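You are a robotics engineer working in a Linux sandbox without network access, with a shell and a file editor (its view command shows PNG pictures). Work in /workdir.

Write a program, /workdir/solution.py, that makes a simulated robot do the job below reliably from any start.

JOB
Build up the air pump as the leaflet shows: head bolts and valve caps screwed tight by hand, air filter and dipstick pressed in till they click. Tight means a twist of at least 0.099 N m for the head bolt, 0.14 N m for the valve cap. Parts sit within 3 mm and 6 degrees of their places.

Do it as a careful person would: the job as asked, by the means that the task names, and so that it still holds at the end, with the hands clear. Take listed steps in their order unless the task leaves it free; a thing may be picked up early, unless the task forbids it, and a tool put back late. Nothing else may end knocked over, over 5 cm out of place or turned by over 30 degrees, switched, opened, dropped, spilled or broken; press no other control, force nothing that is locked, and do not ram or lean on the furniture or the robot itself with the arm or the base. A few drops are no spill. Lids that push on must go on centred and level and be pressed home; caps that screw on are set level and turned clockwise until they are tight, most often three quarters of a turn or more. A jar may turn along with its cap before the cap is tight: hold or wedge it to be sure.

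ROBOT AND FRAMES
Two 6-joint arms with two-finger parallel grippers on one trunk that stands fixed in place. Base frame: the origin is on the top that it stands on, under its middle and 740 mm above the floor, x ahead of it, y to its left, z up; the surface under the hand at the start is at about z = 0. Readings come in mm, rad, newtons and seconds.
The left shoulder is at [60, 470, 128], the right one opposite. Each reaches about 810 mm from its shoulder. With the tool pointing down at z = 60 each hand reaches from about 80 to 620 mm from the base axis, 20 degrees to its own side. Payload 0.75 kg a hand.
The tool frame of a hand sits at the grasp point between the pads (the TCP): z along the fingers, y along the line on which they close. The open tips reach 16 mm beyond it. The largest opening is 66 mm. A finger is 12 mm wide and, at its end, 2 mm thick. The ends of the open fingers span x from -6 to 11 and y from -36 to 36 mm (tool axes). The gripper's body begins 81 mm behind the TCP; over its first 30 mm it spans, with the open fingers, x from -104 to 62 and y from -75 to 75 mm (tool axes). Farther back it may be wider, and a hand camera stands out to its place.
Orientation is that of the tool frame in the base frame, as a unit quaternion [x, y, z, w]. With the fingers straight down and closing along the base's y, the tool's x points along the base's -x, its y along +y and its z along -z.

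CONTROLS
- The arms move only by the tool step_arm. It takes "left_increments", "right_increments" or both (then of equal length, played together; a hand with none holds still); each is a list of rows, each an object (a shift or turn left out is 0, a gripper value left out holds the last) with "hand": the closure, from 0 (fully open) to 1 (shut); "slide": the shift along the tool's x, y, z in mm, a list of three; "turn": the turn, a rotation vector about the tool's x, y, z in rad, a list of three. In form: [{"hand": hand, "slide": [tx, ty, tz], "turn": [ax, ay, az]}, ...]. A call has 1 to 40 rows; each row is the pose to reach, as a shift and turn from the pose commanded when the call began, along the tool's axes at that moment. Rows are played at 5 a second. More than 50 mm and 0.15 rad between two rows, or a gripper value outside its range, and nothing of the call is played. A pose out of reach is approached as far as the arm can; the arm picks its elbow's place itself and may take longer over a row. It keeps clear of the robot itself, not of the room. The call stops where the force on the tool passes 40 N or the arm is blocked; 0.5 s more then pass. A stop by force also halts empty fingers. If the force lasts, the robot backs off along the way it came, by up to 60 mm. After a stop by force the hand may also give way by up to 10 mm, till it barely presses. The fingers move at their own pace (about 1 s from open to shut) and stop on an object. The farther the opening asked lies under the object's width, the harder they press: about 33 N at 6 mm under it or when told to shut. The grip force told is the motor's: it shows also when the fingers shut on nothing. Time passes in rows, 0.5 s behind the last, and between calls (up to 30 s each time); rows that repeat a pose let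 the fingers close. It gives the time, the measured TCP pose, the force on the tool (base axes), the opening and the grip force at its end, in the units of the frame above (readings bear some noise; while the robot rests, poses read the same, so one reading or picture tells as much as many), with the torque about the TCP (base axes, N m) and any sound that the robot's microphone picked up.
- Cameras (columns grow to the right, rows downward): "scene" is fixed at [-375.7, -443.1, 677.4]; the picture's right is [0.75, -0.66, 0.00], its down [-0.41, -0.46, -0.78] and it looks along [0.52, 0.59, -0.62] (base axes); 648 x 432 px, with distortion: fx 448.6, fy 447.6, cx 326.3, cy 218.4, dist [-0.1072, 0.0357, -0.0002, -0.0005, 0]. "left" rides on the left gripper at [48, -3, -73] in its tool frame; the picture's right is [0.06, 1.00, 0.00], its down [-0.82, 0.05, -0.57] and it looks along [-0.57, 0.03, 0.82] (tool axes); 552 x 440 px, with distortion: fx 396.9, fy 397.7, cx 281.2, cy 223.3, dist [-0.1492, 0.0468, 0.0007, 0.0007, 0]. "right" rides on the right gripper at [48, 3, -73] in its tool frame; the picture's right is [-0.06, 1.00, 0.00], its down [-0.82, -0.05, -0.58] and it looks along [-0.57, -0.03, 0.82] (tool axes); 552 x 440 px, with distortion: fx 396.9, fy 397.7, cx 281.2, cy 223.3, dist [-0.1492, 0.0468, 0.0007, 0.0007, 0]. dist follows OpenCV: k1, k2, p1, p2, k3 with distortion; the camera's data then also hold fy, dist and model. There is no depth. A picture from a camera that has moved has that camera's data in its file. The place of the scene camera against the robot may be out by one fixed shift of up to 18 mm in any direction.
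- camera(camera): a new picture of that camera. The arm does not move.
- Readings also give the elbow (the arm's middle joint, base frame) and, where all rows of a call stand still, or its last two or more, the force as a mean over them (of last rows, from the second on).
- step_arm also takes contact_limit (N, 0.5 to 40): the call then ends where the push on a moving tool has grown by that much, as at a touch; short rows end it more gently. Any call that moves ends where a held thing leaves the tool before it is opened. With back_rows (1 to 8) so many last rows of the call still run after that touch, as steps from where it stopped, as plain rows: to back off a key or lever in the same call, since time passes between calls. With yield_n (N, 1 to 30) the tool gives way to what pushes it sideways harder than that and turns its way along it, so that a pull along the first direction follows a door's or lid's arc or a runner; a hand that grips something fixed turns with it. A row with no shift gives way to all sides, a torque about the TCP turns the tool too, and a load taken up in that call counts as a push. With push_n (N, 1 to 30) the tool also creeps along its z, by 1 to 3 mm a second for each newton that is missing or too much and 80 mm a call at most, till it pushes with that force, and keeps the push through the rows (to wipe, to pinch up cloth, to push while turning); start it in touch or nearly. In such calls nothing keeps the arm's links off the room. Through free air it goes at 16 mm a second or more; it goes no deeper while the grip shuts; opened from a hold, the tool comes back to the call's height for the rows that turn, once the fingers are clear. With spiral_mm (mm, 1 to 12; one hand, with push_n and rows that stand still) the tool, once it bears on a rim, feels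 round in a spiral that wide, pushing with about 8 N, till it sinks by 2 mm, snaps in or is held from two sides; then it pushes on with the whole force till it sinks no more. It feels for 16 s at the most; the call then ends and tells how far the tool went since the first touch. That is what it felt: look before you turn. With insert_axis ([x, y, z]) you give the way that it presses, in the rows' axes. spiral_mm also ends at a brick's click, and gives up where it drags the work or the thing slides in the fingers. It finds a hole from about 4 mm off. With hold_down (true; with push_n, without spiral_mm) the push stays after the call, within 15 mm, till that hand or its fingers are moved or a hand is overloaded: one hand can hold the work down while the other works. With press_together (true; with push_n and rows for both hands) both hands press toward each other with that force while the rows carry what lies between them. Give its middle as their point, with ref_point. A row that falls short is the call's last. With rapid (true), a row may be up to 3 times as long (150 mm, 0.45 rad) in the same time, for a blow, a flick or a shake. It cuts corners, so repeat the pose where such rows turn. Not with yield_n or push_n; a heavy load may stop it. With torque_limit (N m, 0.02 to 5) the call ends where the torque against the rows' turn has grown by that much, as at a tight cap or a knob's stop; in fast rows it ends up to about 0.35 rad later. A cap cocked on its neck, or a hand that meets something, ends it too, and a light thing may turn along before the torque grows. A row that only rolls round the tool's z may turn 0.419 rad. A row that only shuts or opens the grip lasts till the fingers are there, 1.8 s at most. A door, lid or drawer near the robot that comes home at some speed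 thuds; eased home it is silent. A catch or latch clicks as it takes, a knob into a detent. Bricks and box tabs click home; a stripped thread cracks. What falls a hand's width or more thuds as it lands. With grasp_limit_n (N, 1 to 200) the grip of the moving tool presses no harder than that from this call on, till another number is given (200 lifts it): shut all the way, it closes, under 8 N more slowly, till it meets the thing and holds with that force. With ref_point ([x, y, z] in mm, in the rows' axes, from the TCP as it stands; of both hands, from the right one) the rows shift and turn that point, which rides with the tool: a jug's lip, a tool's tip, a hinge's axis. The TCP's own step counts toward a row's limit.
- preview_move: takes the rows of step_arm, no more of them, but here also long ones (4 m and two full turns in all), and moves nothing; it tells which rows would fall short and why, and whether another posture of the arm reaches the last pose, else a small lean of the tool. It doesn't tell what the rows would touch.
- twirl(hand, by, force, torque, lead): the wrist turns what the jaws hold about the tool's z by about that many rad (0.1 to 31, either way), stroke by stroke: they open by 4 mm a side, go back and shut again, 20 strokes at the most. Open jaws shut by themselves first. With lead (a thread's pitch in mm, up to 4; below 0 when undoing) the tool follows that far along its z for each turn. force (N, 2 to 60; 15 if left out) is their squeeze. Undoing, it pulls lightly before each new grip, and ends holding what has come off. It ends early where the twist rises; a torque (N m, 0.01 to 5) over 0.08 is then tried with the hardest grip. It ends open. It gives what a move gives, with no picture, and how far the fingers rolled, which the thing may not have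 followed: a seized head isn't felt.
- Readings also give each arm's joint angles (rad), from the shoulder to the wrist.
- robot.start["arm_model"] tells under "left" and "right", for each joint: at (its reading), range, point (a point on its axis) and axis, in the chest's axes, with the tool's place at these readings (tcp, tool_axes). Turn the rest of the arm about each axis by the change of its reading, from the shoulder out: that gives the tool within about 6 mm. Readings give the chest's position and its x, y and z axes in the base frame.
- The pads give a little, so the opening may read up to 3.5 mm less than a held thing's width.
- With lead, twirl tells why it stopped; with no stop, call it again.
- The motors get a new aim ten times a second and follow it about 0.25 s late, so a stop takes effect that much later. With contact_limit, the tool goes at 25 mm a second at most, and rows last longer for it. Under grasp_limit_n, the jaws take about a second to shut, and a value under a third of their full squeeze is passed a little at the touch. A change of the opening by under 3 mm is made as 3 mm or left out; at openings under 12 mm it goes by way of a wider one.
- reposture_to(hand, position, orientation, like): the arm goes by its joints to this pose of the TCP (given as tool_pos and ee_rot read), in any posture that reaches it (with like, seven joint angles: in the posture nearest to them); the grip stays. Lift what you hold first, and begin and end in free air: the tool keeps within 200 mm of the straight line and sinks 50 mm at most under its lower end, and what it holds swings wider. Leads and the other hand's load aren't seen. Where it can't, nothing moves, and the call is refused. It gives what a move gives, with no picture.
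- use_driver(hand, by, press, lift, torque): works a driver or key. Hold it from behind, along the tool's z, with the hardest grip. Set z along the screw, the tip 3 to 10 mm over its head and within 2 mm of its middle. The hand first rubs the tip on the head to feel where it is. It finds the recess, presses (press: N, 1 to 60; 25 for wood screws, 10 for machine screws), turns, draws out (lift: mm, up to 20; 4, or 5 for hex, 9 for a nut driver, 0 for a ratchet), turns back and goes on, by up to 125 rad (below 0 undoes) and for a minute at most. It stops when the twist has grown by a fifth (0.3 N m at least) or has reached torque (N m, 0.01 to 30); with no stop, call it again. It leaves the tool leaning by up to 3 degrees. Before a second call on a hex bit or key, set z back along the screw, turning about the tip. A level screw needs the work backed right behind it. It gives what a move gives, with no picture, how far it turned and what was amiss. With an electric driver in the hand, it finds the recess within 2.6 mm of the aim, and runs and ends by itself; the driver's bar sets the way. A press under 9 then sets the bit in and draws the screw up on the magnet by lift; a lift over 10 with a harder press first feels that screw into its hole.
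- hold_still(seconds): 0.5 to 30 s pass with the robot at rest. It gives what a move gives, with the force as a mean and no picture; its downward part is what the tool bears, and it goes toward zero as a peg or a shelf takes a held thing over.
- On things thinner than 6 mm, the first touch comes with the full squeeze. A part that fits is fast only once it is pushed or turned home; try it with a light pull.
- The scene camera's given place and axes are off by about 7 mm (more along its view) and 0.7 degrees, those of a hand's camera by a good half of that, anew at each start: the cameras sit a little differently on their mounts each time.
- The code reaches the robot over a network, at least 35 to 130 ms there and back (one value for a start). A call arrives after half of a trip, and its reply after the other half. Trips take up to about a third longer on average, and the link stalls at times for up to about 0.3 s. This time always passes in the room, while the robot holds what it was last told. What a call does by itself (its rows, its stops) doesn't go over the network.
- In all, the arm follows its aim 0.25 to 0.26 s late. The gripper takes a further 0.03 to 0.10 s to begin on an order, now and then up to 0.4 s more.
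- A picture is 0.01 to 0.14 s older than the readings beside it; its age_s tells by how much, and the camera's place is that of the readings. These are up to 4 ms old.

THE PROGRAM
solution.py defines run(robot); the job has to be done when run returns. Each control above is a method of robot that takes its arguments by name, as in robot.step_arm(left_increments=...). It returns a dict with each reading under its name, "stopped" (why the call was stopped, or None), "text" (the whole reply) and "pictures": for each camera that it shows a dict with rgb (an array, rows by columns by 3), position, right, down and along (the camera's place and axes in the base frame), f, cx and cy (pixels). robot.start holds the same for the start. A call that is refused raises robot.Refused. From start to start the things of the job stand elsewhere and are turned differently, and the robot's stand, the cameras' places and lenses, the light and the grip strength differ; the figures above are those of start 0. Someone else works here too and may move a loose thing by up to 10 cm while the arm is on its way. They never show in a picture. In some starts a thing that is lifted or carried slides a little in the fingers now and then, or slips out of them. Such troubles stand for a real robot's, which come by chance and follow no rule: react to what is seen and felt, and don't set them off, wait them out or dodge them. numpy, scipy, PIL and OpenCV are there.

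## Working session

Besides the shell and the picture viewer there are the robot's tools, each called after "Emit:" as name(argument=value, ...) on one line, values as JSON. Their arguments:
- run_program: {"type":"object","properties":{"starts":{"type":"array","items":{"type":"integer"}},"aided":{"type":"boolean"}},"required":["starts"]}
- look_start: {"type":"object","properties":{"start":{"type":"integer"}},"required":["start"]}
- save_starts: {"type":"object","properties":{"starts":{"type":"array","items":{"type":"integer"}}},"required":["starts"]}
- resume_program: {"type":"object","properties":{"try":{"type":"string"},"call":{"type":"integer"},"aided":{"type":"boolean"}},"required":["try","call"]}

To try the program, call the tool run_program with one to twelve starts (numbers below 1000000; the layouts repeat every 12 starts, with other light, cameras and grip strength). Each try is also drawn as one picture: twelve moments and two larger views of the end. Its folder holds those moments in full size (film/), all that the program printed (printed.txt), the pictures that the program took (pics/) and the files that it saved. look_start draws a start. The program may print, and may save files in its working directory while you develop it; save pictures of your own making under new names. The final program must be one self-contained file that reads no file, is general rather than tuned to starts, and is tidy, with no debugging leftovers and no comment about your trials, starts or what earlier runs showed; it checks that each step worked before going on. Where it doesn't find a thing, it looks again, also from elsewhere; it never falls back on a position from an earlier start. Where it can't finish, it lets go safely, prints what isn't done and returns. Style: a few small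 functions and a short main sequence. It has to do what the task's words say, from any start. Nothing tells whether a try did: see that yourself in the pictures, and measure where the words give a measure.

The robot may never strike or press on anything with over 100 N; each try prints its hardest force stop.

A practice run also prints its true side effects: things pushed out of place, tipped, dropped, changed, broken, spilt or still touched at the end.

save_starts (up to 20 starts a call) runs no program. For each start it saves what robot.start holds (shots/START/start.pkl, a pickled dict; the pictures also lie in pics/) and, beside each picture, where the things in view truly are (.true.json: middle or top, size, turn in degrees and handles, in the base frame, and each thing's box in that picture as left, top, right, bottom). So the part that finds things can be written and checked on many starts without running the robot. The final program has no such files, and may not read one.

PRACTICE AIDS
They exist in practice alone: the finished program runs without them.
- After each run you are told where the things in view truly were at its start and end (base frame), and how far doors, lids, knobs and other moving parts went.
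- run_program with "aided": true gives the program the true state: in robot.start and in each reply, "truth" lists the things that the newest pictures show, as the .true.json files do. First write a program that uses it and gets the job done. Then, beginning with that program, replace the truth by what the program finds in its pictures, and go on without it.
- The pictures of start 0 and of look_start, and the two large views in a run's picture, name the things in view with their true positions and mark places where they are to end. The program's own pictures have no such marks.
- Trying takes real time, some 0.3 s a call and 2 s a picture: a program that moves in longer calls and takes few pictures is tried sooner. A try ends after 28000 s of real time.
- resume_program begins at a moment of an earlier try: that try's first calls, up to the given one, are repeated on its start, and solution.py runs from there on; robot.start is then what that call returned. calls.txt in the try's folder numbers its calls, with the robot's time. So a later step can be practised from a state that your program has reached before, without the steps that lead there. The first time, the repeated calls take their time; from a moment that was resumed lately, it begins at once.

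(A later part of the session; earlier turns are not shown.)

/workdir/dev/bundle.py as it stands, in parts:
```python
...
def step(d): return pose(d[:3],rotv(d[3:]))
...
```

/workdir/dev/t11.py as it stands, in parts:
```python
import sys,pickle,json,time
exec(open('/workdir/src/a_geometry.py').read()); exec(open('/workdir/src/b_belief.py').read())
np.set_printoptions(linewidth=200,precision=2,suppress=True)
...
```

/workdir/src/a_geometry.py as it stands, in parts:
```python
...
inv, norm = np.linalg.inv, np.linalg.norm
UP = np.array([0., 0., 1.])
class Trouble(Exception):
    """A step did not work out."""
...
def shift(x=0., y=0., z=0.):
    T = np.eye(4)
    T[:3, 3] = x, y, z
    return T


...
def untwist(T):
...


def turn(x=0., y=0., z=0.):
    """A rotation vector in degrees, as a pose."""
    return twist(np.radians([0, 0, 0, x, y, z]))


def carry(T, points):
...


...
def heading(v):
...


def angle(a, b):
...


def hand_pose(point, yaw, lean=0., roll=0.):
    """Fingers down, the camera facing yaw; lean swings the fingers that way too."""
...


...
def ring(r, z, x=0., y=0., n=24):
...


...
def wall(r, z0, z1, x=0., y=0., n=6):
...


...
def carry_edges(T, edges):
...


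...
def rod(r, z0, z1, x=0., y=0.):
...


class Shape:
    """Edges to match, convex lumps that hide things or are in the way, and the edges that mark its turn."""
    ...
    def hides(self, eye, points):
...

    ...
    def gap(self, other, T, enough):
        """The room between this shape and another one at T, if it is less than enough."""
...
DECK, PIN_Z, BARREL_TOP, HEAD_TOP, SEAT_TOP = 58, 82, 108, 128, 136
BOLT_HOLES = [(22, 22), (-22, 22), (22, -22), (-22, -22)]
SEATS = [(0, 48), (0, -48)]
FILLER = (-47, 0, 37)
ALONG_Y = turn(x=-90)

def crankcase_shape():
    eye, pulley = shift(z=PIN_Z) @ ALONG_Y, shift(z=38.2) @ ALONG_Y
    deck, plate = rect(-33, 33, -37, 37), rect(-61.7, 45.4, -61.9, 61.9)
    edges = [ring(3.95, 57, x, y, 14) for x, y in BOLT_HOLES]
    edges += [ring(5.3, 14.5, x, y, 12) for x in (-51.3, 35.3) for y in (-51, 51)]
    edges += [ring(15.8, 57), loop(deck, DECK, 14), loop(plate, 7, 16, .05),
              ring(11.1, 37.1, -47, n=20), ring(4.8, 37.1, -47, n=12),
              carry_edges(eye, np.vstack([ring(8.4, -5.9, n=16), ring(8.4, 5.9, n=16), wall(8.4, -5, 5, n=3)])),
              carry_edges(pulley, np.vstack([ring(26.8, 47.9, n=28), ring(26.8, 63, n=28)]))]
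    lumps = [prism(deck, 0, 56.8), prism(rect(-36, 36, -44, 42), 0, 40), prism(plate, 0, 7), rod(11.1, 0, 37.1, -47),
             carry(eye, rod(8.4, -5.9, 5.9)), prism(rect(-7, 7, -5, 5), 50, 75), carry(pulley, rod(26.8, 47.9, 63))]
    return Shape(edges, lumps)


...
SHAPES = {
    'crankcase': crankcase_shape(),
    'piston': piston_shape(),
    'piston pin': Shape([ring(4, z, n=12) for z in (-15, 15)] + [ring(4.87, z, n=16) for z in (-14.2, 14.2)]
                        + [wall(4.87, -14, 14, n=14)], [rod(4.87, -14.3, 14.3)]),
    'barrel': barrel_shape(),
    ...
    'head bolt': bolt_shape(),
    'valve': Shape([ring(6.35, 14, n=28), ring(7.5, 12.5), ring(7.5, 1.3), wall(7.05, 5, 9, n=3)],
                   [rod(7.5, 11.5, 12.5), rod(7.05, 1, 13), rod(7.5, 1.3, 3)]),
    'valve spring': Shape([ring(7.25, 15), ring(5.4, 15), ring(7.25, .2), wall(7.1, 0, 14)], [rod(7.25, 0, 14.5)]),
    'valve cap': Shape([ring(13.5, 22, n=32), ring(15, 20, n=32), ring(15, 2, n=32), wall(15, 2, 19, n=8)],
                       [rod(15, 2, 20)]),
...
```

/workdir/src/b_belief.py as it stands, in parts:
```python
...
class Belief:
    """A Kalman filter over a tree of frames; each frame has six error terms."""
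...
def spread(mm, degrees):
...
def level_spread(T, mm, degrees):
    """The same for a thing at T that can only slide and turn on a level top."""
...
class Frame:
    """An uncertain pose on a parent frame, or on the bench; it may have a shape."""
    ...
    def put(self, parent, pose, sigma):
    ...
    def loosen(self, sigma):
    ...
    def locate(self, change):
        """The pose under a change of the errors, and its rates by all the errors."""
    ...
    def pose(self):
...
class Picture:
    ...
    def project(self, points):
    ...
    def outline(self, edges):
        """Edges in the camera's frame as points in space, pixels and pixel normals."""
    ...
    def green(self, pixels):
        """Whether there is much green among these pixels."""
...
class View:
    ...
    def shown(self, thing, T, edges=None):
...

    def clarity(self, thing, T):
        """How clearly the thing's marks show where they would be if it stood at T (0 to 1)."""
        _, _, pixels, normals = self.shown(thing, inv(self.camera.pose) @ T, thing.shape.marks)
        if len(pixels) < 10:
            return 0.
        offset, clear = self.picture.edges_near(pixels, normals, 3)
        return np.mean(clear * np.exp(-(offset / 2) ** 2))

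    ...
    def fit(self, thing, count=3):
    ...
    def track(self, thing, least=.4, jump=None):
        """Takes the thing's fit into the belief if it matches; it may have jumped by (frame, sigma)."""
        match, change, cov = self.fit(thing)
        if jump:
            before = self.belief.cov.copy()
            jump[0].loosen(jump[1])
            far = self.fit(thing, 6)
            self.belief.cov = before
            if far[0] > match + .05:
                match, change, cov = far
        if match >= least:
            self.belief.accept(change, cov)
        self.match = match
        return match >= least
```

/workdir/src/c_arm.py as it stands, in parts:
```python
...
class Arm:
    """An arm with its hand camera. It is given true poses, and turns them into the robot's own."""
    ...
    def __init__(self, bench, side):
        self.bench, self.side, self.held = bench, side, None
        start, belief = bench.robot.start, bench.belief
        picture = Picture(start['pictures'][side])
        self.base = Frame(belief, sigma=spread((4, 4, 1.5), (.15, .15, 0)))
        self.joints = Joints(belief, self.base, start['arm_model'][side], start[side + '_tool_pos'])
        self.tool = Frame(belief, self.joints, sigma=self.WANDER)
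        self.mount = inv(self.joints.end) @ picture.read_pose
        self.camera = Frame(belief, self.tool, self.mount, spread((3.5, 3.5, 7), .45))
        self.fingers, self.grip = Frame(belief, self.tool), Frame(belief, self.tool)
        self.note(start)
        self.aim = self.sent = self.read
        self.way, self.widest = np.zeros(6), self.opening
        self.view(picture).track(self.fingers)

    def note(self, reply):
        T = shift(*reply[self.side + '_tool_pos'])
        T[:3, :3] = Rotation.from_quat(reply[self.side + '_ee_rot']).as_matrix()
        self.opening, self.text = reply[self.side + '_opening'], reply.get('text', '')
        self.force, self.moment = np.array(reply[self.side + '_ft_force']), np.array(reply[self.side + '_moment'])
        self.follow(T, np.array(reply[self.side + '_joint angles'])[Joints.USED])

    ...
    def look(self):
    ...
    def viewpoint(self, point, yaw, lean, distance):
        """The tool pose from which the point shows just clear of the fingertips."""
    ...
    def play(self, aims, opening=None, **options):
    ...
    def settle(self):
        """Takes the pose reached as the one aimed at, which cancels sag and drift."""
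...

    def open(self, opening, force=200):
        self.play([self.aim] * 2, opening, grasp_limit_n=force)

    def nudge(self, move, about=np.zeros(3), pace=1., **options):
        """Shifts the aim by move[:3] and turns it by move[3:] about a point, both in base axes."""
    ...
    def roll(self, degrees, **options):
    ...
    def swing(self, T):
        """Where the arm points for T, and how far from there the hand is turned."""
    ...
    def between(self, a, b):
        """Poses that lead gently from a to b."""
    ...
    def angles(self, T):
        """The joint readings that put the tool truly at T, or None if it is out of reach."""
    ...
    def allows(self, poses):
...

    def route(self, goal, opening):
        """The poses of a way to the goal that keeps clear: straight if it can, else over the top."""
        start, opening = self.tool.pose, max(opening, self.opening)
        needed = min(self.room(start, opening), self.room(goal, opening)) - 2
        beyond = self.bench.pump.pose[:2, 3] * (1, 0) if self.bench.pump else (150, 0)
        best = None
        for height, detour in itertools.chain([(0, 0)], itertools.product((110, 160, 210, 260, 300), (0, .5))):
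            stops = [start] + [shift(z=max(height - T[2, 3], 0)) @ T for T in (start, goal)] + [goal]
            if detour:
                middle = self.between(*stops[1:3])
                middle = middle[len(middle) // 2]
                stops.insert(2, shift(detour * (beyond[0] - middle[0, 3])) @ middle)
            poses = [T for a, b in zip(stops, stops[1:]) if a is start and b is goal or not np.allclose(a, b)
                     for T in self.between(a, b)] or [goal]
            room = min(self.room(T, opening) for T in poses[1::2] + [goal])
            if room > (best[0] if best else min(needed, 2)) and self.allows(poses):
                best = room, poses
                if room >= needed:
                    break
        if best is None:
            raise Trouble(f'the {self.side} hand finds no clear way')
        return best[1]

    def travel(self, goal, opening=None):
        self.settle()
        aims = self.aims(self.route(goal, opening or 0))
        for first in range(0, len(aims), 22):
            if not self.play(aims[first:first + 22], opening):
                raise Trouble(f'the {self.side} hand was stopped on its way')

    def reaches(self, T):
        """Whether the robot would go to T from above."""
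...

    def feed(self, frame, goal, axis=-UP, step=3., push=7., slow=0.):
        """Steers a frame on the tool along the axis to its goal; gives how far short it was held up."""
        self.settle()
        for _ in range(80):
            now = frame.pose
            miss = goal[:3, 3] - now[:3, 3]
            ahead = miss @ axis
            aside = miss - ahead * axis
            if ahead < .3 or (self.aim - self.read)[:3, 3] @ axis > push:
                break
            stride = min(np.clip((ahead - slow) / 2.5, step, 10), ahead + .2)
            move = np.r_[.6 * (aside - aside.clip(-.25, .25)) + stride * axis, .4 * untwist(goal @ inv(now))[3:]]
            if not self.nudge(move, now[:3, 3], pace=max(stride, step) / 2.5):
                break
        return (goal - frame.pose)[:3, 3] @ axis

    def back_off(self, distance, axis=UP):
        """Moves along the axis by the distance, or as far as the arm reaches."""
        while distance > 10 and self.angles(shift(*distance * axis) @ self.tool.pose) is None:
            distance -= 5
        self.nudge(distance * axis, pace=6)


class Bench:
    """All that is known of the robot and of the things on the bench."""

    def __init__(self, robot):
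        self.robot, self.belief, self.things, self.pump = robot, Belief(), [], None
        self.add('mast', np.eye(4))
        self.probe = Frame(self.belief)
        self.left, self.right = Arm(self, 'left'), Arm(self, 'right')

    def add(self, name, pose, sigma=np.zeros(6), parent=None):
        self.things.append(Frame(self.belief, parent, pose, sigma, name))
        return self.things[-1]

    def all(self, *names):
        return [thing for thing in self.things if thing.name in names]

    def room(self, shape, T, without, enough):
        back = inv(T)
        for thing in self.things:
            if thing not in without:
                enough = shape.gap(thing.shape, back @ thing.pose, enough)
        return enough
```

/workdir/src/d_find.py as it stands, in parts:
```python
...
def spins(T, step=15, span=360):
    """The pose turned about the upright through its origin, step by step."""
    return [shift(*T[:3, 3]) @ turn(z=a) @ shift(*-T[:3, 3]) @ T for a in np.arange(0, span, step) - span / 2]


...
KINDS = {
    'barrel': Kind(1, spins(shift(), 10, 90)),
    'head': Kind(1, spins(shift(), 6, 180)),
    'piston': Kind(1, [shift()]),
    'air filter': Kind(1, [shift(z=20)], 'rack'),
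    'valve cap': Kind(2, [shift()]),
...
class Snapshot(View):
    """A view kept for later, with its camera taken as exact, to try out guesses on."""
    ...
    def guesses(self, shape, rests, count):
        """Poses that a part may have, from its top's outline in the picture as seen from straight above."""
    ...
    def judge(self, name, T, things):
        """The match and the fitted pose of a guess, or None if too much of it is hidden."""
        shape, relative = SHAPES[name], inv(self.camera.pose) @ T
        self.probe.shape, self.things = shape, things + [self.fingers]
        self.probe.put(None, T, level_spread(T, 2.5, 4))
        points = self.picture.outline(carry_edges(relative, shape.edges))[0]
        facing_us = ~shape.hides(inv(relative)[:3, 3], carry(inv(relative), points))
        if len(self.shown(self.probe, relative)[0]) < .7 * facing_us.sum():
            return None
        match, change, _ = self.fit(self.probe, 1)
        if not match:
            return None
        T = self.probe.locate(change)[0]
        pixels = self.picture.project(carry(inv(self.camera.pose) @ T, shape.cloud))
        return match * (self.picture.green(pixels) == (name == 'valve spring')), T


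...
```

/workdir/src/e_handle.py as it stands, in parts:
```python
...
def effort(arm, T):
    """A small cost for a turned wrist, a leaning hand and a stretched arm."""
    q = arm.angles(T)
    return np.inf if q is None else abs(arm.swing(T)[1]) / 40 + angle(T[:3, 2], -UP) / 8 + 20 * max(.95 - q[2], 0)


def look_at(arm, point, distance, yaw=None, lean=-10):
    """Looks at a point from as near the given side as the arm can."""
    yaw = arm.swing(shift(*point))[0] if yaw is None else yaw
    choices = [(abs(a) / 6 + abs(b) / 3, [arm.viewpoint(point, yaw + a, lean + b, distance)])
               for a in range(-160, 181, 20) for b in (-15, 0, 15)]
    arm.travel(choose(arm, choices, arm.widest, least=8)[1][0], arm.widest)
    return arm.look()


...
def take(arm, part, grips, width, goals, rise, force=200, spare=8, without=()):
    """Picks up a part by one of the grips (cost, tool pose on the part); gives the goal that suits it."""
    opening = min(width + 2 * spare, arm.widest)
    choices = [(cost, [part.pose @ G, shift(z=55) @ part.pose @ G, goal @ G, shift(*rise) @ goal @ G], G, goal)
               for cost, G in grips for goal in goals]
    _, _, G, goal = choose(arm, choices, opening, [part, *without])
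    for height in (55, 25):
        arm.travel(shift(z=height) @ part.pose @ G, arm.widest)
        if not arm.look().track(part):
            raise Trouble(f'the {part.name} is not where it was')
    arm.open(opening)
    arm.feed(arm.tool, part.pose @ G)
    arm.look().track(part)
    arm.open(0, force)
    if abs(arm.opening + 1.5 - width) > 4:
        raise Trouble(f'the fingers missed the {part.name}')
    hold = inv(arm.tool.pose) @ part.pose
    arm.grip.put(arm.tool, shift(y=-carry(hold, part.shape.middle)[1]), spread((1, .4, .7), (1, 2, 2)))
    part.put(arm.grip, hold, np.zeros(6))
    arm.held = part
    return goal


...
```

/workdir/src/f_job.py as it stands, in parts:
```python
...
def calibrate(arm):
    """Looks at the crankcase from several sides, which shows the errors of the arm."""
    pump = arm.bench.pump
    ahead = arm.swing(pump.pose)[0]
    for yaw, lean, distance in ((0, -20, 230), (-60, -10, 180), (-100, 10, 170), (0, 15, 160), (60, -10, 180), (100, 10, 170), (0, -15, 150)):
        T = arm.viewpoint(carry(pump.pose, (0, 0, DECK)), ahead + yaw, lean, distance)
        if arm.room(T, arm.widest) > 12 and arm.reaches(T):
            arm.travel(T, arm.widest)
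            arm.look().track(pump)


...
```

View /workdir/v/s.png

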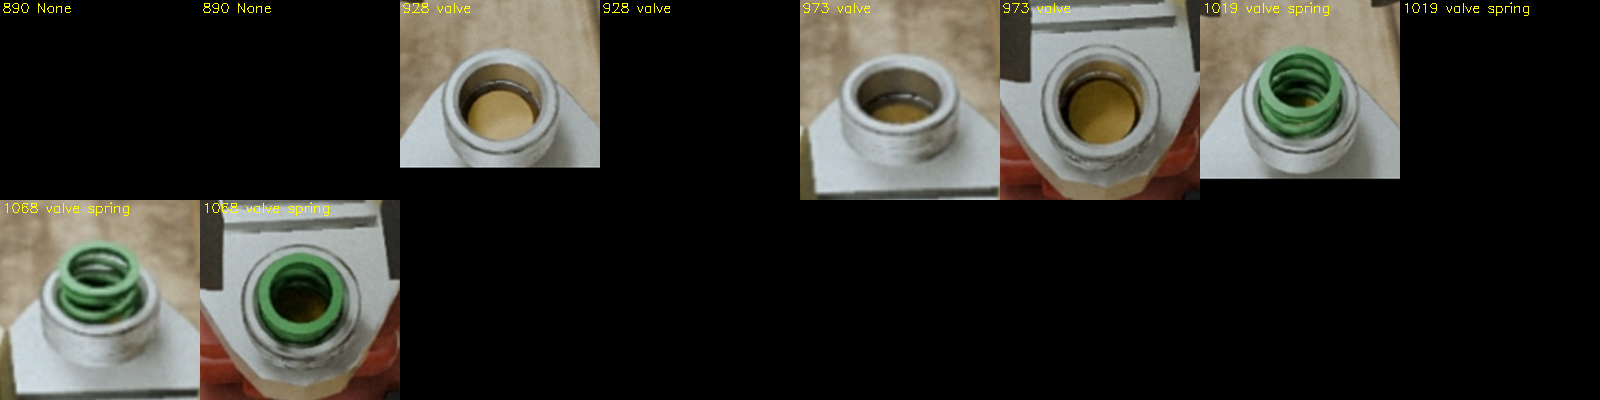

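```bash
cd /workdir; python3 - <<'E'
p='src/a_geometry.py'; s=open(p).read()
s=s.replace("""Shape([ring(6.35, 14, n=28), ring(7.5, 12.5), ring(7.5, 1.3), wall(7.05, 5, 9, n=3)],
                   [rod(7.5, 11.5, 12.5), rod(7.05, 1, 13), rod(7.5, 1.3, 3)]),""","""Shape([ring(7.5, 12.5), ring(7.5, 1.3), wall(7.05, 5, 9, n=3)],
                   [rod(7.5, 11.5, 12.5), rod(7.05, 1, 13), rod(7.5, 1.3, 3)], [ring(6.35, 14, n=28)]),""")
s=s.replace("BOLT_HOLES = [(22, 22), (-22, 22), (22, -22), (-22, -22)]","BOLT_HOLES = [(22, 22), (-22, -22), (-22, 22), (22, -22)]")
open(p,'w').write(s)

p='src/b_belief.py'; s=open(p).read()
s=s.replace('''    def clarity(self''','''    def shows(self, thing):
        """Whether the picture holds most of the side of the thing that faces the camera."""
        T = inv(self.camera.pose) @ thing.pose
        points = self.picture.outline(carry_edges(T, thing.shape.edges))[0]
        return len(self.shown(thing, T)[0]) > .7 * (~thing.shape.hides(inv(T)[:3, 3], carry(inv(T), points))).sum()

    def clarity(self''')
s=s.replace("        self.match = match\n","        self.match = match\n")
open(p,'w').write(s)

p='src/c_arm.py'; s=open(p).read()
s=s.replace("        self.bench, self.side, self.held = bench, side, None\n","        self.bench, self.side, self.sign = bench, side, 1 if side == 'left' else -1\n        self.held, self.source, self.snapped = None, None, False\n")
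s=s.replace("""        self.opening, self.text = reply[self.side + '_opening'], reply.get('text', '')
""","""        self.opening = reply[self.side + '_opening']
        self.snapped |= any(sound in reply.get('text', '').partition('heard')[2] for sound in ('snap', 'click'))
""")
a=s.index("    def route("); b=s.index("    def travel(")
s=s[:a]+'''    def route(self, goal, opening):
        """The poses of a way to the goal that keeps clear: straight if it can, else over the top."""
        start, opening = self.tool.pose, max(opening, self.opening)
        ends = [(self.room(T, opening), T[:3, 3]) for T in (start, goal)]
        best = None
        for height, detour in itertools.chain([(0, 0)], itertools.product((110, 160, 210, 260, 300), (0, .5))):
            stops = [start] + [shift(z=max(height - T[2, 3], 0)) @ T for T in (start, goal)] + [goal]
            if detour:
                middle = self.between(*stops[1:3])
                middle = middle[len(middle) // 2]
                stops.insert(2, shift(detour * (150 - middle[0, 3])) @ middle)
            poses = [T for a, b in zip(stops, stops[1:]) if not np.allclose(a, b) for T in self.between(a, b)] or [goal]
            slack = min(self.room(T, opening) - min(13, *(room - 2 + norm(T[:3, 3] - end) / 8 for room, end in ends))
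                        for T in poses[1::2] + [goal])
            if slack > (best[0] if best else -8) and self.allows(poses):
                best = slack, poses
                if slack >= 0:
                    break
        if best is None:
            raise Trouble(f'the {self.side} hand finds no clear way')
        return best[1]

'''+s[b:]
a=s.index("    def feed("); b=s.index("    def back_off(")
s=s[:a]+'''    def align(self, frame, goal):
        """Brings a frame on the tool to a goal close by, in free air."""
        self.settle()
        for _ in range(4):
            move = np.r_[(goal - frame.pose)[:3, 3], untwist(goal @ inv(frame.pose))[3:]]
            if norm(move[:3]) < .8 and norm(move[3:]) < .012:
                break
            self.nudge(.8 * move, frame.pose[:3, 3], pace=3)

    def feed(self, frame, goal, axis=-UP, step=3., push=7., slow=0.):
        """Steers a frame on the tool along the axis to its goal; gives how far short it was held up."""
        self.settle()
        for _ in range(80):
            now = frame.pose
            miss = goal[:3, 3] - now[:3, 3]
            ahead = miss @ axis
            aside = miss - ahead * axis
            if ahead < .3:
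                break
            if (self.aim - self.read)[:3, 3] @ axis > push:
                self.relax()
                break
            stride = min(np.clip((ahead - slow) / 2.5, step, 10), ahead + .2)
            move = np.r_[.6 * (aside - aside.clip(-.25, .25)) + stride * axis, .4 * untwist(goal @ inv(now))[3:]]
            if not self.nudge(move, now[:3, 3], pace=max(stride, step) / 2.5):
                break
        return ahead

'''+s[b:]
s=s.replace('''    def open(self''','''    def relax(self):
        self.play([self.read])

    def open(self''')
a=s.index("class Bench")
s=s[:a]+'''class Bench:
    """All that is known of the robot and of the things on the bench."""

    def __init__(self, robot):
        self.robot, self.belief, self.things, self.ruled_out, self.pump = robot, Belief(), [], [], None
        self.add('mast', shift())
        self.add('leaflet', shift(260))
        self.arms = [Arm(self, 'right'), Arm(self, 'left')]

    def add(self, name, pose, sigma=np.zeros(6), parent=None):
        self.things.append(Frame(self.belief, parent, pose, sigma, name))
        return self.things[-1]

    def forget(self, part):
        self.things = [thing for thing in self.things if part not in (thing, thing.parent)]

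    def all(self, *names):
        return [thing for thing in self.things if thing.name in names]

    def nearest_first(self, thing):
        return sorted(self.arms, key=lambda arm: -arm.sign * thing.pose[1, 3])

    def room(self, shape, T, without, enough):
        back = inv(T)
        for thing in self.things:
            if thing not in without:
                enough = shape.gap(thing.shape, back @ thing.pose, enough)
        return enough
'''
open(p,'w').write(s)

p='src/d_find.py'; s=open(p).read()
a=s.index("        shape, relative = SHAPES[name]"); 
s=s[:a]+'''        self.probe.shape, self.things = SHAPES[name], things + [self.fingers]
        self.probe.put(None, T, level_spread(T, 3, 4))
        match, change, _ = self.fit(self.probe, 1) if self.shows(self.probe) else (0, None, None)
        if not match:
            return None
        T = self.probe.locate(change)[0]
        pixels = self.picture.project(carry(inv(self.camera.pose) @ T, SHAPES[name].cloud))
        return match * (self.picture.green(pixels) == (name == 'valve spring')), T


def is_free(bench, name, T):
    return bench.room(SHAPES[name], T, bench.all('rack', 'cradle', 'leaflet'), 0) > -3


def candidates(bench, views, name, rests):
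    """The (score, pose) of all that looks like the part in these views, the best first."""
    found, tried = [], []
    for view in views:
        for T in view.guesses(SHAPES[name], rests, 10):
            if any(norm(T[:2, 3] - other[:2, 3]) < 6 for other in tried) or not is_free(bench, name, T):
                continue
            first = view.judge(name, T, bench.things)
            if first and first[0] > .4:
                fits = [first] + list(filter(None, (v.judge(name, first[1], bench.things) for v in views if v is not view)))
                doubt = sum(.1 for other, place in bench.ruled_out if other == name and norm(place - T[:2, 3]) < 12)
                found.append(((sum(match for match, _ in fits) + .3) / (len(fits) + 1) - doubt, first[1]))
                tried += [T, first[1]]
    return sorted(found, key=lambda f: -f[0])
'''
s=s.replace("[shift(*T[:3, 3]) @ turn(z=a) @ shift(*-T[:3, 3]) @ T for a in np.arange(0, span, step) - span / 2]","[shift(*T[:3, 3]) @ turn(z=a) @ shift(*-T[:3, 3]) @ T for a in np.arange(0, span, step) - span // 2 // step * step]")
open(p,'w').write(s)
E
cat > src/e_look.py <<'E'


# ----------------------------------------------------------------- looking

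def choose(arm, choices, opening, without=(), least=0):
    """Of the choices (cost, tool poses, ...), the cheapest one with room that the arm reaches, or None."""
    def key(T):
        return (T.round(2) + 0).tobytes()

    poses = {key(T): T for choice in choices for T in choice[1]}
    efforts = {k: effort(arm, T) for k, T in poses.items()}
    rooms = {k: arm.room(T, opening, without) for k, T in poses.items() if efforts[k] < np.inf}
    ranking = []
    for choice in choices:
        keys = [key(T) for T in choice[1]]
        room = min(rooms.get(k, -np.inf) for k in keys)
        if room > least:
            ranking.append((choice[0] + 2 * np.mean([efforts[k] for k in keys]) - room, keys, choice))
    reached = {}
    for _, keys, choice in sorted(ranking, key=lambda entry: entry[0]):
        for k in keys:
            if k not in reached and len(reached) < 60 and all(reached.get(other, True) for other in keys):
                reached[k] = arm.reaches(poses[k])
        if all(reached.get(k) for k in keys):
            return choice
    return None


def effort(arm, T):
    """A small cost for a turned wrist, a leaning hand and a stretched arm."""
    q = arm.angles(T)
    return np.inf if q is None else abs(arm.swing(T)[1]) / 40 + angle(T[:3, 2], -UP) / 8 + 20 * max(.95 - q[2], 0)


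def park(*arms):
    for arm in arms:
        rest = hand_pose((230, 400 * arm.sign, 260), -30 * arm.sign)
        if norm((rest - arm.tool.pose)[:3, 3]) > 30:
            arm.travel(rest, arm.widest)


def make_way(arm):
    park(*(other for other in arm.bench.arms if other is not arm))
    return arm


def middle(part):
    return carry(part.pose, part.shape.middle)


def look_at(arm, point, distance, yaw=None, lean=-10):
    """Looks at a point from as near the given side as the arm can."""
    yaw = arm.swing(shift(*point))[0] if yaw is None else yaw
    choices = [(abs(a) / 6 + abs(b) / 3, [arm.viewpoint(point, yaw + a, lean + b, distance)])
               for a in range(-160, 181, 20) for b in (-15, 0, 15)]
    choice = choose(make_way(arm), choices, arm.widest, least=10)
    if choice:
        arm.travel(choice[1][0], arm.widest)
    return arm.look()


def track_all(view, bench):
    """Takes the pump and the loose parts that show well into the belief."""
    for thing in [bench.pump] + [thing for thing in bench.things if thing.name in KINDS]:
        if thing is bench.pump or thing.parent is bench.pump:
            view.track(thing)
        elif thing.parent is None and view.shows(thing):
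            view.track(thing, .5)


def overviews(arm, turn_no):
    """Views of the arm's half of the bench from above; in each round they are taken from elsewhere."""
    aside, yaw = ((0, 0), (45, 60), (-45, -60))[turn_no % 3]
    for x, y in ((150, 70), (10, 130), (10, 290), (110, 260), (220, 310), (220, 170)):
        yield look_at(arm, np.array([x + aside, (y + abs(aside)) * arm.sign, 0]), 310, (yaw - 90) * arm.sign, -20)


def find_pump(bench):
    pump = Frame(bench.belief, name='crankcase')
    for turn_no, arm in itertools.product(range(3), bench.arms):
        for view in overviews(arm, turn_no):
            for guess in Snapshot(view).guesses(pump.shape, spins(shift(), 6), 2):
                for T in spins(guess, 180):
                    pump.put(None, T, level_spread(T, 20, 5))
                    if view.shows(pump) and view.track(pump, .62):
                        bench.pump = pump
                        return bench.things.append(pump)
    raise Trouble('the crankcase was not found')


def calibrate(arm):
    """Looks at the crankcase from several sides, which shows the errors of the arm."""
    pump = arm.bench.pump
    for yaw, lean, distance in ((0, -20, 230), (-60, -10, 180), (-100, 10, 170), (0, 15, 160),
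                                (60, -10, 180), (100, 10, 170), (0, -15, 150)):
        look_at(arm, carry(pump.pose, (0, 0, DECK)), distance, arm.swing(pump.pose)[0] + yaw, lean).track(pump)


def find_parts(bench):
    """Looks over the bench till the place of every part is known."""
    def missing():
        return [name for name, kind in KINDS.items() if len(bench.all(name)) < kind.count]

    views = []
    for turn_no in range(3):
        if not missing():
            return
        for arm in bench.arms:
            for view in overviews(arm, turn_no + len(bench.ruled_out)):
                track_all(view, bench)
                views.append(Snapshot(view))
        for name in missing():
            for score, T in candidates(bench, views, name, KINDS[name].rests):
                if score > .42 and name in missing() and is_free(bench, name, T):
                    part = bench.add(name, T, level_spread(T, 5, 5))
                    if KINDS[name].holder:
                        bench.add(KINDS[name].holder, inv(T) @ shift(*T[:2, 3]), parent=part)
    if missing():
        raise Trouble('not found: ' + ', '.join(missing()))


def inspect(bench, name):
    """Has a close look at a loose part of that name; gives the nearer arm and the part."""
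    part = next(part for part in bench.all(name) if part.parent is None)
    bench.things.append(bench.things.pop(bench.things.index(part)))
    arm = bench.nearest_first(part)[0]
    for lean in (-10, 10):
        view = look_at(arm, middle(part), 190, lean=lean)
        if view.track(part, .5, jump=(part, level_spread(part.pose, 8, 8))):
            track_all(view, bench)
            return arm, part
    lose(bench, part)


def lose(bench, part):
    bench.ruled_out.append((part.name, part.pose[:2, 3]))
    bench.forget(part)
    raise Trouble(f'the {part.name} is not where it was')


def turn_by_marks(view, part, poses):
    """Gives the part the one of these poses in which its marks show, if there is one."""
    clarity, T = max(((view.clarity(part, T), T) for T in poses), key=lambda pair: pair[0])
    if clarity > .45:
        part.put(None, T, level_spread(T, 1, 3))
    return clarity > .45 and view.track(part)
E
git rm -q --cached src/e_handle.py 2>/dev/null; rm src/e_handle.py src/f_job.py
cat > src/f_handle.py <<'E'


# ---------------------------------------------------------------- handling

def grips_at(height, depth=0, yaws=range(0, 360, 15), leans=(0, 10, -10, 20, 30)):
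    """Grips (cost, tool pose) that put a point of the part's axis on the pads, at a depth beyond the TCP."""
    return [(0, hand_pose((0, 0, height), yaw, lean) @ shift(-3.5, 0, -depth)) for yaw in yaws for lean in leans]


def take(bench, part, grips, width, base, places, rise, spare=6, force=200):
    """Picks up a part so that it can come from rise to one of its places on the base; gives the arm and that place."""
    holders = [thing for thing in bench.things if thing.parent is part]
    choices = [(cost, [part.pose @ G, shift(z=55) @ part.pose @ G, base.pose @ place @ G, shift(*rise) @ base.pose @ place @ G],
                G, place) for cost, G in grips for place in places]
    for arm in bench.nearest_first(part):
        opening = min(width + 2 * spare, arm.widest)
        choice = choose(make_way(arm), choices, opening, [part, *holders] + [base] * (width == 15))
        if choice:
            grasp(arm, part, choice[2], width, opening, force)
            return arm, choice[3]
    raise Trouble(f'no hand has room to take the {part.name}')


def grasp(arm, part, G, width, opening, force):
    for height in (55, 25):
        arm.travel(shift(z=height) @ part.pose @ G, arm.widest)
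        if not arm.look().track(part, jump=(part, level_spread(part.pose, 2, 3))):
            lose(arm.bench, part)
    arm.open(opening)
    arm.feed(arm.tool, part.pose @ G)
    arm.look().track(part)
    arm.open(0, force)
    if abs(arm.opening + 1.5 - width) > 4:
        arm.open(opening)
        raise Trouble(f'the fingers missed the {part.name}')
    for holder in [thing for thing in arm.bench.things if thing.parent is part]:
        holder.put(None, holder.pose, np.zeros(6))
    arm.held, arm.source, hold = part, part.pose, inv(arm.tool.pose) @ part.pose
    arm.grip.put(arm.tool, shift(y=-carry(hold, part.shape.middle)[1]), spread((1, .4, .7), (1, 2, 2)))
    part.put(arm.grip, hold, np.zeros(6))
    arm.feed(arm.tool, shift(z=30) @ arm.tool.pose, UP, step=4, push=15)


def check_hold(arm):
    """Looks how the part lies in the fingers, and where the pump is."""
    view = arm.look()
    arm.grip.loosen(spread((.5, .05, .5), (.1, 1, .1)))
    if arm.opening < 3 or not view.track(arm.held, jump=(arm.grip, spread((3, 0, 3), (1, 6, 1)))):
        raise Trouble(f'the {arm.held.name} has slipped')
    track_all(view, arm.bench)


def insert(arm, base, place, mouth, hover, axis=-UP, aside=0., step=2.):
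    """Steers the held part along the axis to its place on the base; it begins to enter at mouth before that."""
    part, arm.snapped = arm.held, False

    def goal(before):
        return shift(*-before * axis) @ base.pose @ place

    for _ in range(4):
        arm.travel(shift(aside) @ goal(mouth + hover) @ inv(part.pose) @ arm.tool.pose)
        for before in (hover / 2, 3):
            check_hold(arm)
            arm.feed(part, goal(mouth + before), axis)
        check_hold(arm)
        arm.align(part, goal(mouth + 3))
        if arm.feed(part, goal(max(mouth - 12, -2)), axis, step, slow=20) < 4:
            arm.feed(part, goal(-2), axis, 2 * step)
        arm.bench.pump.loosen(level_spread(shift(), .2, .1))
        check_hold(arm)
        if (goal(0) - part.pose)[:3, 3] @ axis < 2:
            return
        arm.feed(part, goal(mouth + 10), -axis, push=15)
    raise Trouble(f'the {part.name} does not go in')


def press(arm, base, place):
    """Presses the held part home till it clicks."""
    arm.settle()
    for _ in range(16):
        if arm.snapped or not arm.nudge(np.r_[.6 * (base.pose @ place - arm.held.pose)[:2, 3], -3]):
            break
    arm.relax()
    if not arm.snapped:
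        raise Trouble(f'the {arm.held.name} does not click in')


def let_go(arm, base, rest, spare=6, away=UP):
    """Opens the fingers and backs off; the part should come to this rest on the base."""
    part, pump, arm.held = arm.held, arm.bench.pump, None
    part.put(pump, inv(pump.pose) @ base.pose @ rest, spread(.7, 1.5))
    arm.relax()
    arm.open(arm.opening + 2 * spare)
    arm.back_off(35, away)
    return part


def confirm(arm, part):
    """Makes sure, from up to three sides, that the part sits where it should."""
    bench, wanted = arm.bench, part.local
    for yaw in (None, 50, -50):
        view = arm.look() if yaw is None else look_at(arm, middle(part), 150, arm.swing(part.pose)[0] + yaw, 5)
        view.track(bench.pump)
        found = view.track(part, jump=(part, spread(4, (6, 6, 10))))
        if found and norm((part.local - wanted)[:3, 3]) < 2.5 and angle(part.local[:3, 2], wanted[:3, 2]) < 4:
            return track_all(view, bench)
    if not found:
        lose(bench, part)
    part.put(None, part.pose, spread(1, 2))
    raise Trouble(f'the {part.name} does not sit right')


def screw(bench, part, top, depth, width, torque, seated):
    """Runs a bolt or cap down stroke by stroke, twists it tight and checks its height."""
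    arm = make_way(bench.nearest_first(bench.pump)[0])

    def over(height):
        return hand_pose(carry(part.pose, (0, 0, top + 16 - depth + height)), arm.swing(part.pose)[0] + 155)

    arm.travel(over(28), width + 10)
    for _ in range(16):
        track_all(arm.look(), bench)
        arm.feed(arm.tool, over(0), step=4)
        arm.open(0, 12)
        if part.name == 'valve cap':
            arm.nudge(-4 * UP, pace=2)
        tight = not arm.roll(310, torque_limit=.08) and tighten(arm, part, width, torque)
        arm.relax()
        arm.open(width + 9)
        bench.pump.loosen(level_spread(shift(), .1, .1))
        part.local[2, 3] = max(part.local[2, 3] - 1.1, seated)
        part.loosen(spread((.2, .2, 1.2), (.3, .3, 30)))
        if tight:
            break
        arm.roll(np.degrees(arm.joints.read[5]) - 157)
    arm.back_off(35)
    track_all(arm.look(), bench)
    if not tight or abs(part.local[2, 3] - seated) > 2:
        raise Trouble(f'the {part.name} is not screwed home')


def tighten(arm, part, width, torque):
    """Grips hard with the middle of the pads and twists in small steps; tells whether the torque was reached."""
    arm.open(width + 4)
    arm.nudge(-2.5 * arm.tool.pose[:3, 0])
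    arm.open(0)
    for _ in range(25):
        if not arm.nudge(np.radians([0, 0, 0, 0, 0, -1.2]), part.pose[:3, 3]) or arm.opening < width - 5:
            break
        if all(arm.moment[2] > torque and arm.play([arm.aim]) for _ in range(3)):
            return True
    return False


def clear(arm):
    """Frees a hand after trouble: what it still holds goes back to where it came from."""
    part = arm.held
    arm.relax()
    if part and arm.opening > 3:
        arm.feed(arm.tool, shift(z=40) @ arm.tool.pose, UP, step=4, push=15)
        arm.travel(shift(z=35) @ arm.source @ inv(part.pose) @ arm.tool.pose)
        arm.feed(part, shift(z=-2) @ arm.source)
        part.put(None, arm.source, level_spread(arm.source, 3, 5))
        arm.open(arm.opening + 10)
    elif part:
        arm.bench.forget(part)
    arm.held = None
    if arm.room(arm.tool.pose, arm.widest) < 15:
        arm.back_off(45)
E
cat > src/g_job.py <<'E'


# ----------------------------------------------------------------- the job

def set_up(bench):
    park(*bench.arms)
    find_pump(bench)
    for arm in bench.arms:
        calibrate(arm)


def fit_piston(bench):
    arm, piston = inspect(bench, 'piston')
    for yaw in (-90, -30, -150, 30):
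        view = look_at(arm, middle(piston), 150, yaw * arm.sign, 20)
        view.track(piston)
        facing_us = shift(*piston.pose[:3, 3]) @ turn(z=heading((view.camera.pose - piston.pose)[:, 3]) + 90)
        if turn_by_marks(view, piston, spins(facing_us, 3, 90)):
            break
    else:
        raise Trouble("the piston's bore does not show")
    grips = [(6 * G[1, 1] ** 2, G) for _, G in grips_at(34)]
    arm, place = take(bench, piston, grips, 36, bench.pump, spins(shift(z=PIN_Z - 16.9), 180), 70 * UP, spare=8)
    insert(arm, bench.pump, place, 25, 45)
    confirm(arm, let_go(arm, bench.pump, place))


def start_pin(bench):
    """Sets the pin into the piston as far as the fingers let it go."""
    pump, piston = bench.pump, bench.all('piston')[0]
    arm, pin = inspect(bench, 'piston pin')
    for yaw, lean in ((60, 20), (90, 35)):
        track_all(look_at(arm, carry(pump.pose, (0, -10, PIN_Z)), 150, heading(pump.pose[:, 0]) + yaw, lean), bench)
    grips = [(abs(lean - 30) / 2, inv(ALONG_Y) @ hand_pose((0, -8.5, -2.5), 90, lean) @ shift(1.3, 0, -16))
             for lean in (20, 25, 30, 35)]
    axis = pump.pose[:3, 1]
    arm, place = take(bench, pin, grips, 9.8, pump, [shift(0, -12.5, PIN_Z) @ ALONG_Y], -55 * axis, spare=8)
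    insert(arm, pump, place, 20.5, 35, axis, step=1.5)
    piston.loosen(spread(.3, 1))
    confirm(arm, let_go(arm, pump, place @ shift(z=1.5), away=-axis))


def push_pin(bench):
    """Pushes the pin on to the middle with the shut fingertips."""
    pump, pin, arm = bench.pump, bench.all('piston pin')[0], make_way(bench.arms[0])
    axis = pump.pose[:3, 1]

    def tips_at(y):
        return pump.pose @ hand_pose((0, y, PIN_Z - 2), 90, 45) @ shift(1.3, 0, -16)

    arm.travel(tips_at(-55))
    track_all(arm.look(), bench)
    arm.open(0, 10)
    short = arm.feed(arm.tool, tips_at(-15), axis, step=2, push=8, slow=25)
    arm.nudge(-30 * axis, pace=3)
    pin.put(pump, shift(0, -short, PIN_Z) @ ALONG_Y, spread((.2, .2, 1), .1))
    track_all(look_at(arm, carry(pump.pose, (0, -15, PIN_Z)), 130, heading(axis), 40), bench)
    if short > 2:
        raise Trouble('the piston pin sticks out')


def fit_barrel(bench):
    arm, barrel = inspect(bench, 'barrel')
    if not any(turn_by_marks(view, barrel, spins(barrel.pose, 90, 180))
               for view in (look_at(arm, middle(barrel), 170, lean=lean) for lean in (-15, 0, 15)) if view.track(barrel)):
        raise Trouble("the barrel's dowels do not show")
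    arm, place = take(bench, barrel, grips_at(46, yaws=range(0, 360, 90)), 58, bench.pump, spins(shift(z=DECK), 180), 90 * UP)
    insert(arm, bench.pump, place, 41, 48)
    confirm(arm, let_go(arm, bench.pump, place))


def fit_head(bench):
    _, head = inspect(bench, 'head')
    arm, place = take(bench, head, grips_at(19, yaws=(90, 270)), 58, bench.pump, spins(shift(z=BARREL_TOP), 180), 70 * UP)
    insert(arm, bench.pump, place, 6, 64)
    confirm(arm, let_go(arm, bench.pump, place))


def on_head(bench, x, y, z):
    """The head, and the place on it that has these coordinates on the pump."""
    head = bench.all('head')[0]
    return head, shift(*np.sign(head.local[0, 0]) * np.array([x, y]), z - BARREL_TOP)


def mounted_at(bench, name, x, y):
    return min(bench.all(name), key=lambda part: norm(middle(part)[:2] - carry(bench.pump.pose, (x, y, 0))[:2]))


def set_bolt(bench, hole):
    _, bolt = inspect(bench, 'head bolt')
    head, place = on_head(bench, *hole, 58)
    grips, aside = grips_at(95, yaws=range(0, 360, 60), leans=(0, 4, -8, -14)), 15 * np.sign(hole[0])
    arm, place = take(bench, bolt, grips, 13, head, spins(place, 20), (aside, 0, 96))
    insert(arm, head, place, 70, 26, aside=aside, step=3)
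    confirm(arm, let_go(arm, head, place @ shift(z=-4)))


def screw_bolt(bench, hole):
    screw(bench, mounted_at(bench, 'head bolt', *hole), 104, 14, 14, .21, 46)


def drop_in(bench, name, seat, height, rest, force):
    """Lets a valve or spring slide into its seat."""
    _, part = inspect(bench, name)
    head, place = on_head(bench, *seat, SEAT_TOP - height + 7)
    arm, place = take(bench, part, grips_at(height, 13), 15, head, spins(place), 30 * UP, force=force)
    insert(arm, head, place, height - 7, 25)
    return arm, let_go(arm, head, place @ shift(z=rest - BARREL_TOP - place[2, 3]), 4)


def fit_valve(bench, seat):
    arm, valve = drop_in(bench, 'valve', seat, 10.5, 113, 200)
    for lean in (-12, -22, -5):
        view = look_at(arm, middle(valve), 140, lean=lean)
        track_all(view, bench)
        view.things.remove(bench.all('head')[0])
        if view.clarity(valve, valve.pose) > .4:
            return
    confirm(arm, valve)


def fit_spring(bench, seat):
    confirm(*drop_in(bench, 'valve spring', seat, 11.5, 127, 10))


def set_cap(bench, seat):
    _, cap = inspect(bench, 'valve cap')
    head, place = on_head(bench, *seat, 133.5)
    arm, place = take(bench, cap, grips_at(16, 12), 30, head, spins(place), 40 * UP, spare=4)
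    insert(arm, head, place, 8.5, 26, step=1.5)
    confirm(arm, let_go(arm, head, place, 4))


def screw_cap(bench, seat):
    screw(bench, mounted_at(bench, 'valve cap', *seat), 22, 9, 30, .26, 129)


def fit_filter(bench):
    _, part = inspect(bench, 'air filter')
    head, place = on_head(bench, 0, 0, 118.5)
    arm, place = take(bench, part, grips_at(50, 4), 43, head, spins(place), 45 * UP)
    insert(arm, head, place, 9.5, 35)
    press(arm, head, place)
    confirm(arm, let_go(arm, head, place))


def fit_dipstick(bench):
    _, part = inspect(bench, 'dipstick')
    grips = grips_at(36, 11, leans=range(15, 50, 5))
    arm, place = take(bench, part, grips, 20, bench.pump, spins(shift(*FILLER[:2], 12.5), 10), 45 * UP, spare=4)
    insert(arm, bench.pump, place, 24.5, 18)
    press(arm, bench.pump, place)
    confirm(arm, let_go(arm, bench.pump, place, 4))


STEPS = [(fit_piston,), (start_pin,), (push_pin,), (fit_barrel,), (fit_head,),
         *itertools.product((set_bolt, screw_bolt), BOLT_HOLES),
         *itertools.product((fit_valve, fit_spring, set_cap, screw_cap), SEATS),
         (fit_filter,), (fit_dipstick,)]


def attempt(bench, step, *args):
    """Does a step; after trouble it frees the hands, looks for what is missing and tries again."""
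    for tries_left in range(5, -1, -1):
        try:
            find_parts(bench)
            return step(bench, *args)
        except (Trouble, bench.robot.Refused) as trouble:
            print(f'{step.__name__}: {trouble}')
            for arm in bench.arms:
                clear(arm)
            if not tries_left:
                raise


def run(robot):
    bench, to_do = Bench(robot), list(STEPS)
    try:
        set_up(bench)
        while to_do:
            attempt(bench, *to_do[0])
            to_do.pop(0)
        park(*bench.arms)
        print('The pump is built up.')
    except (Trouble, robot.Refused) as trouble:
        print(f'Stopped: {trouble}. Not done:', ', '.join(step[0].__name__ for step in to_do))
E
```

```text
(no output)
```

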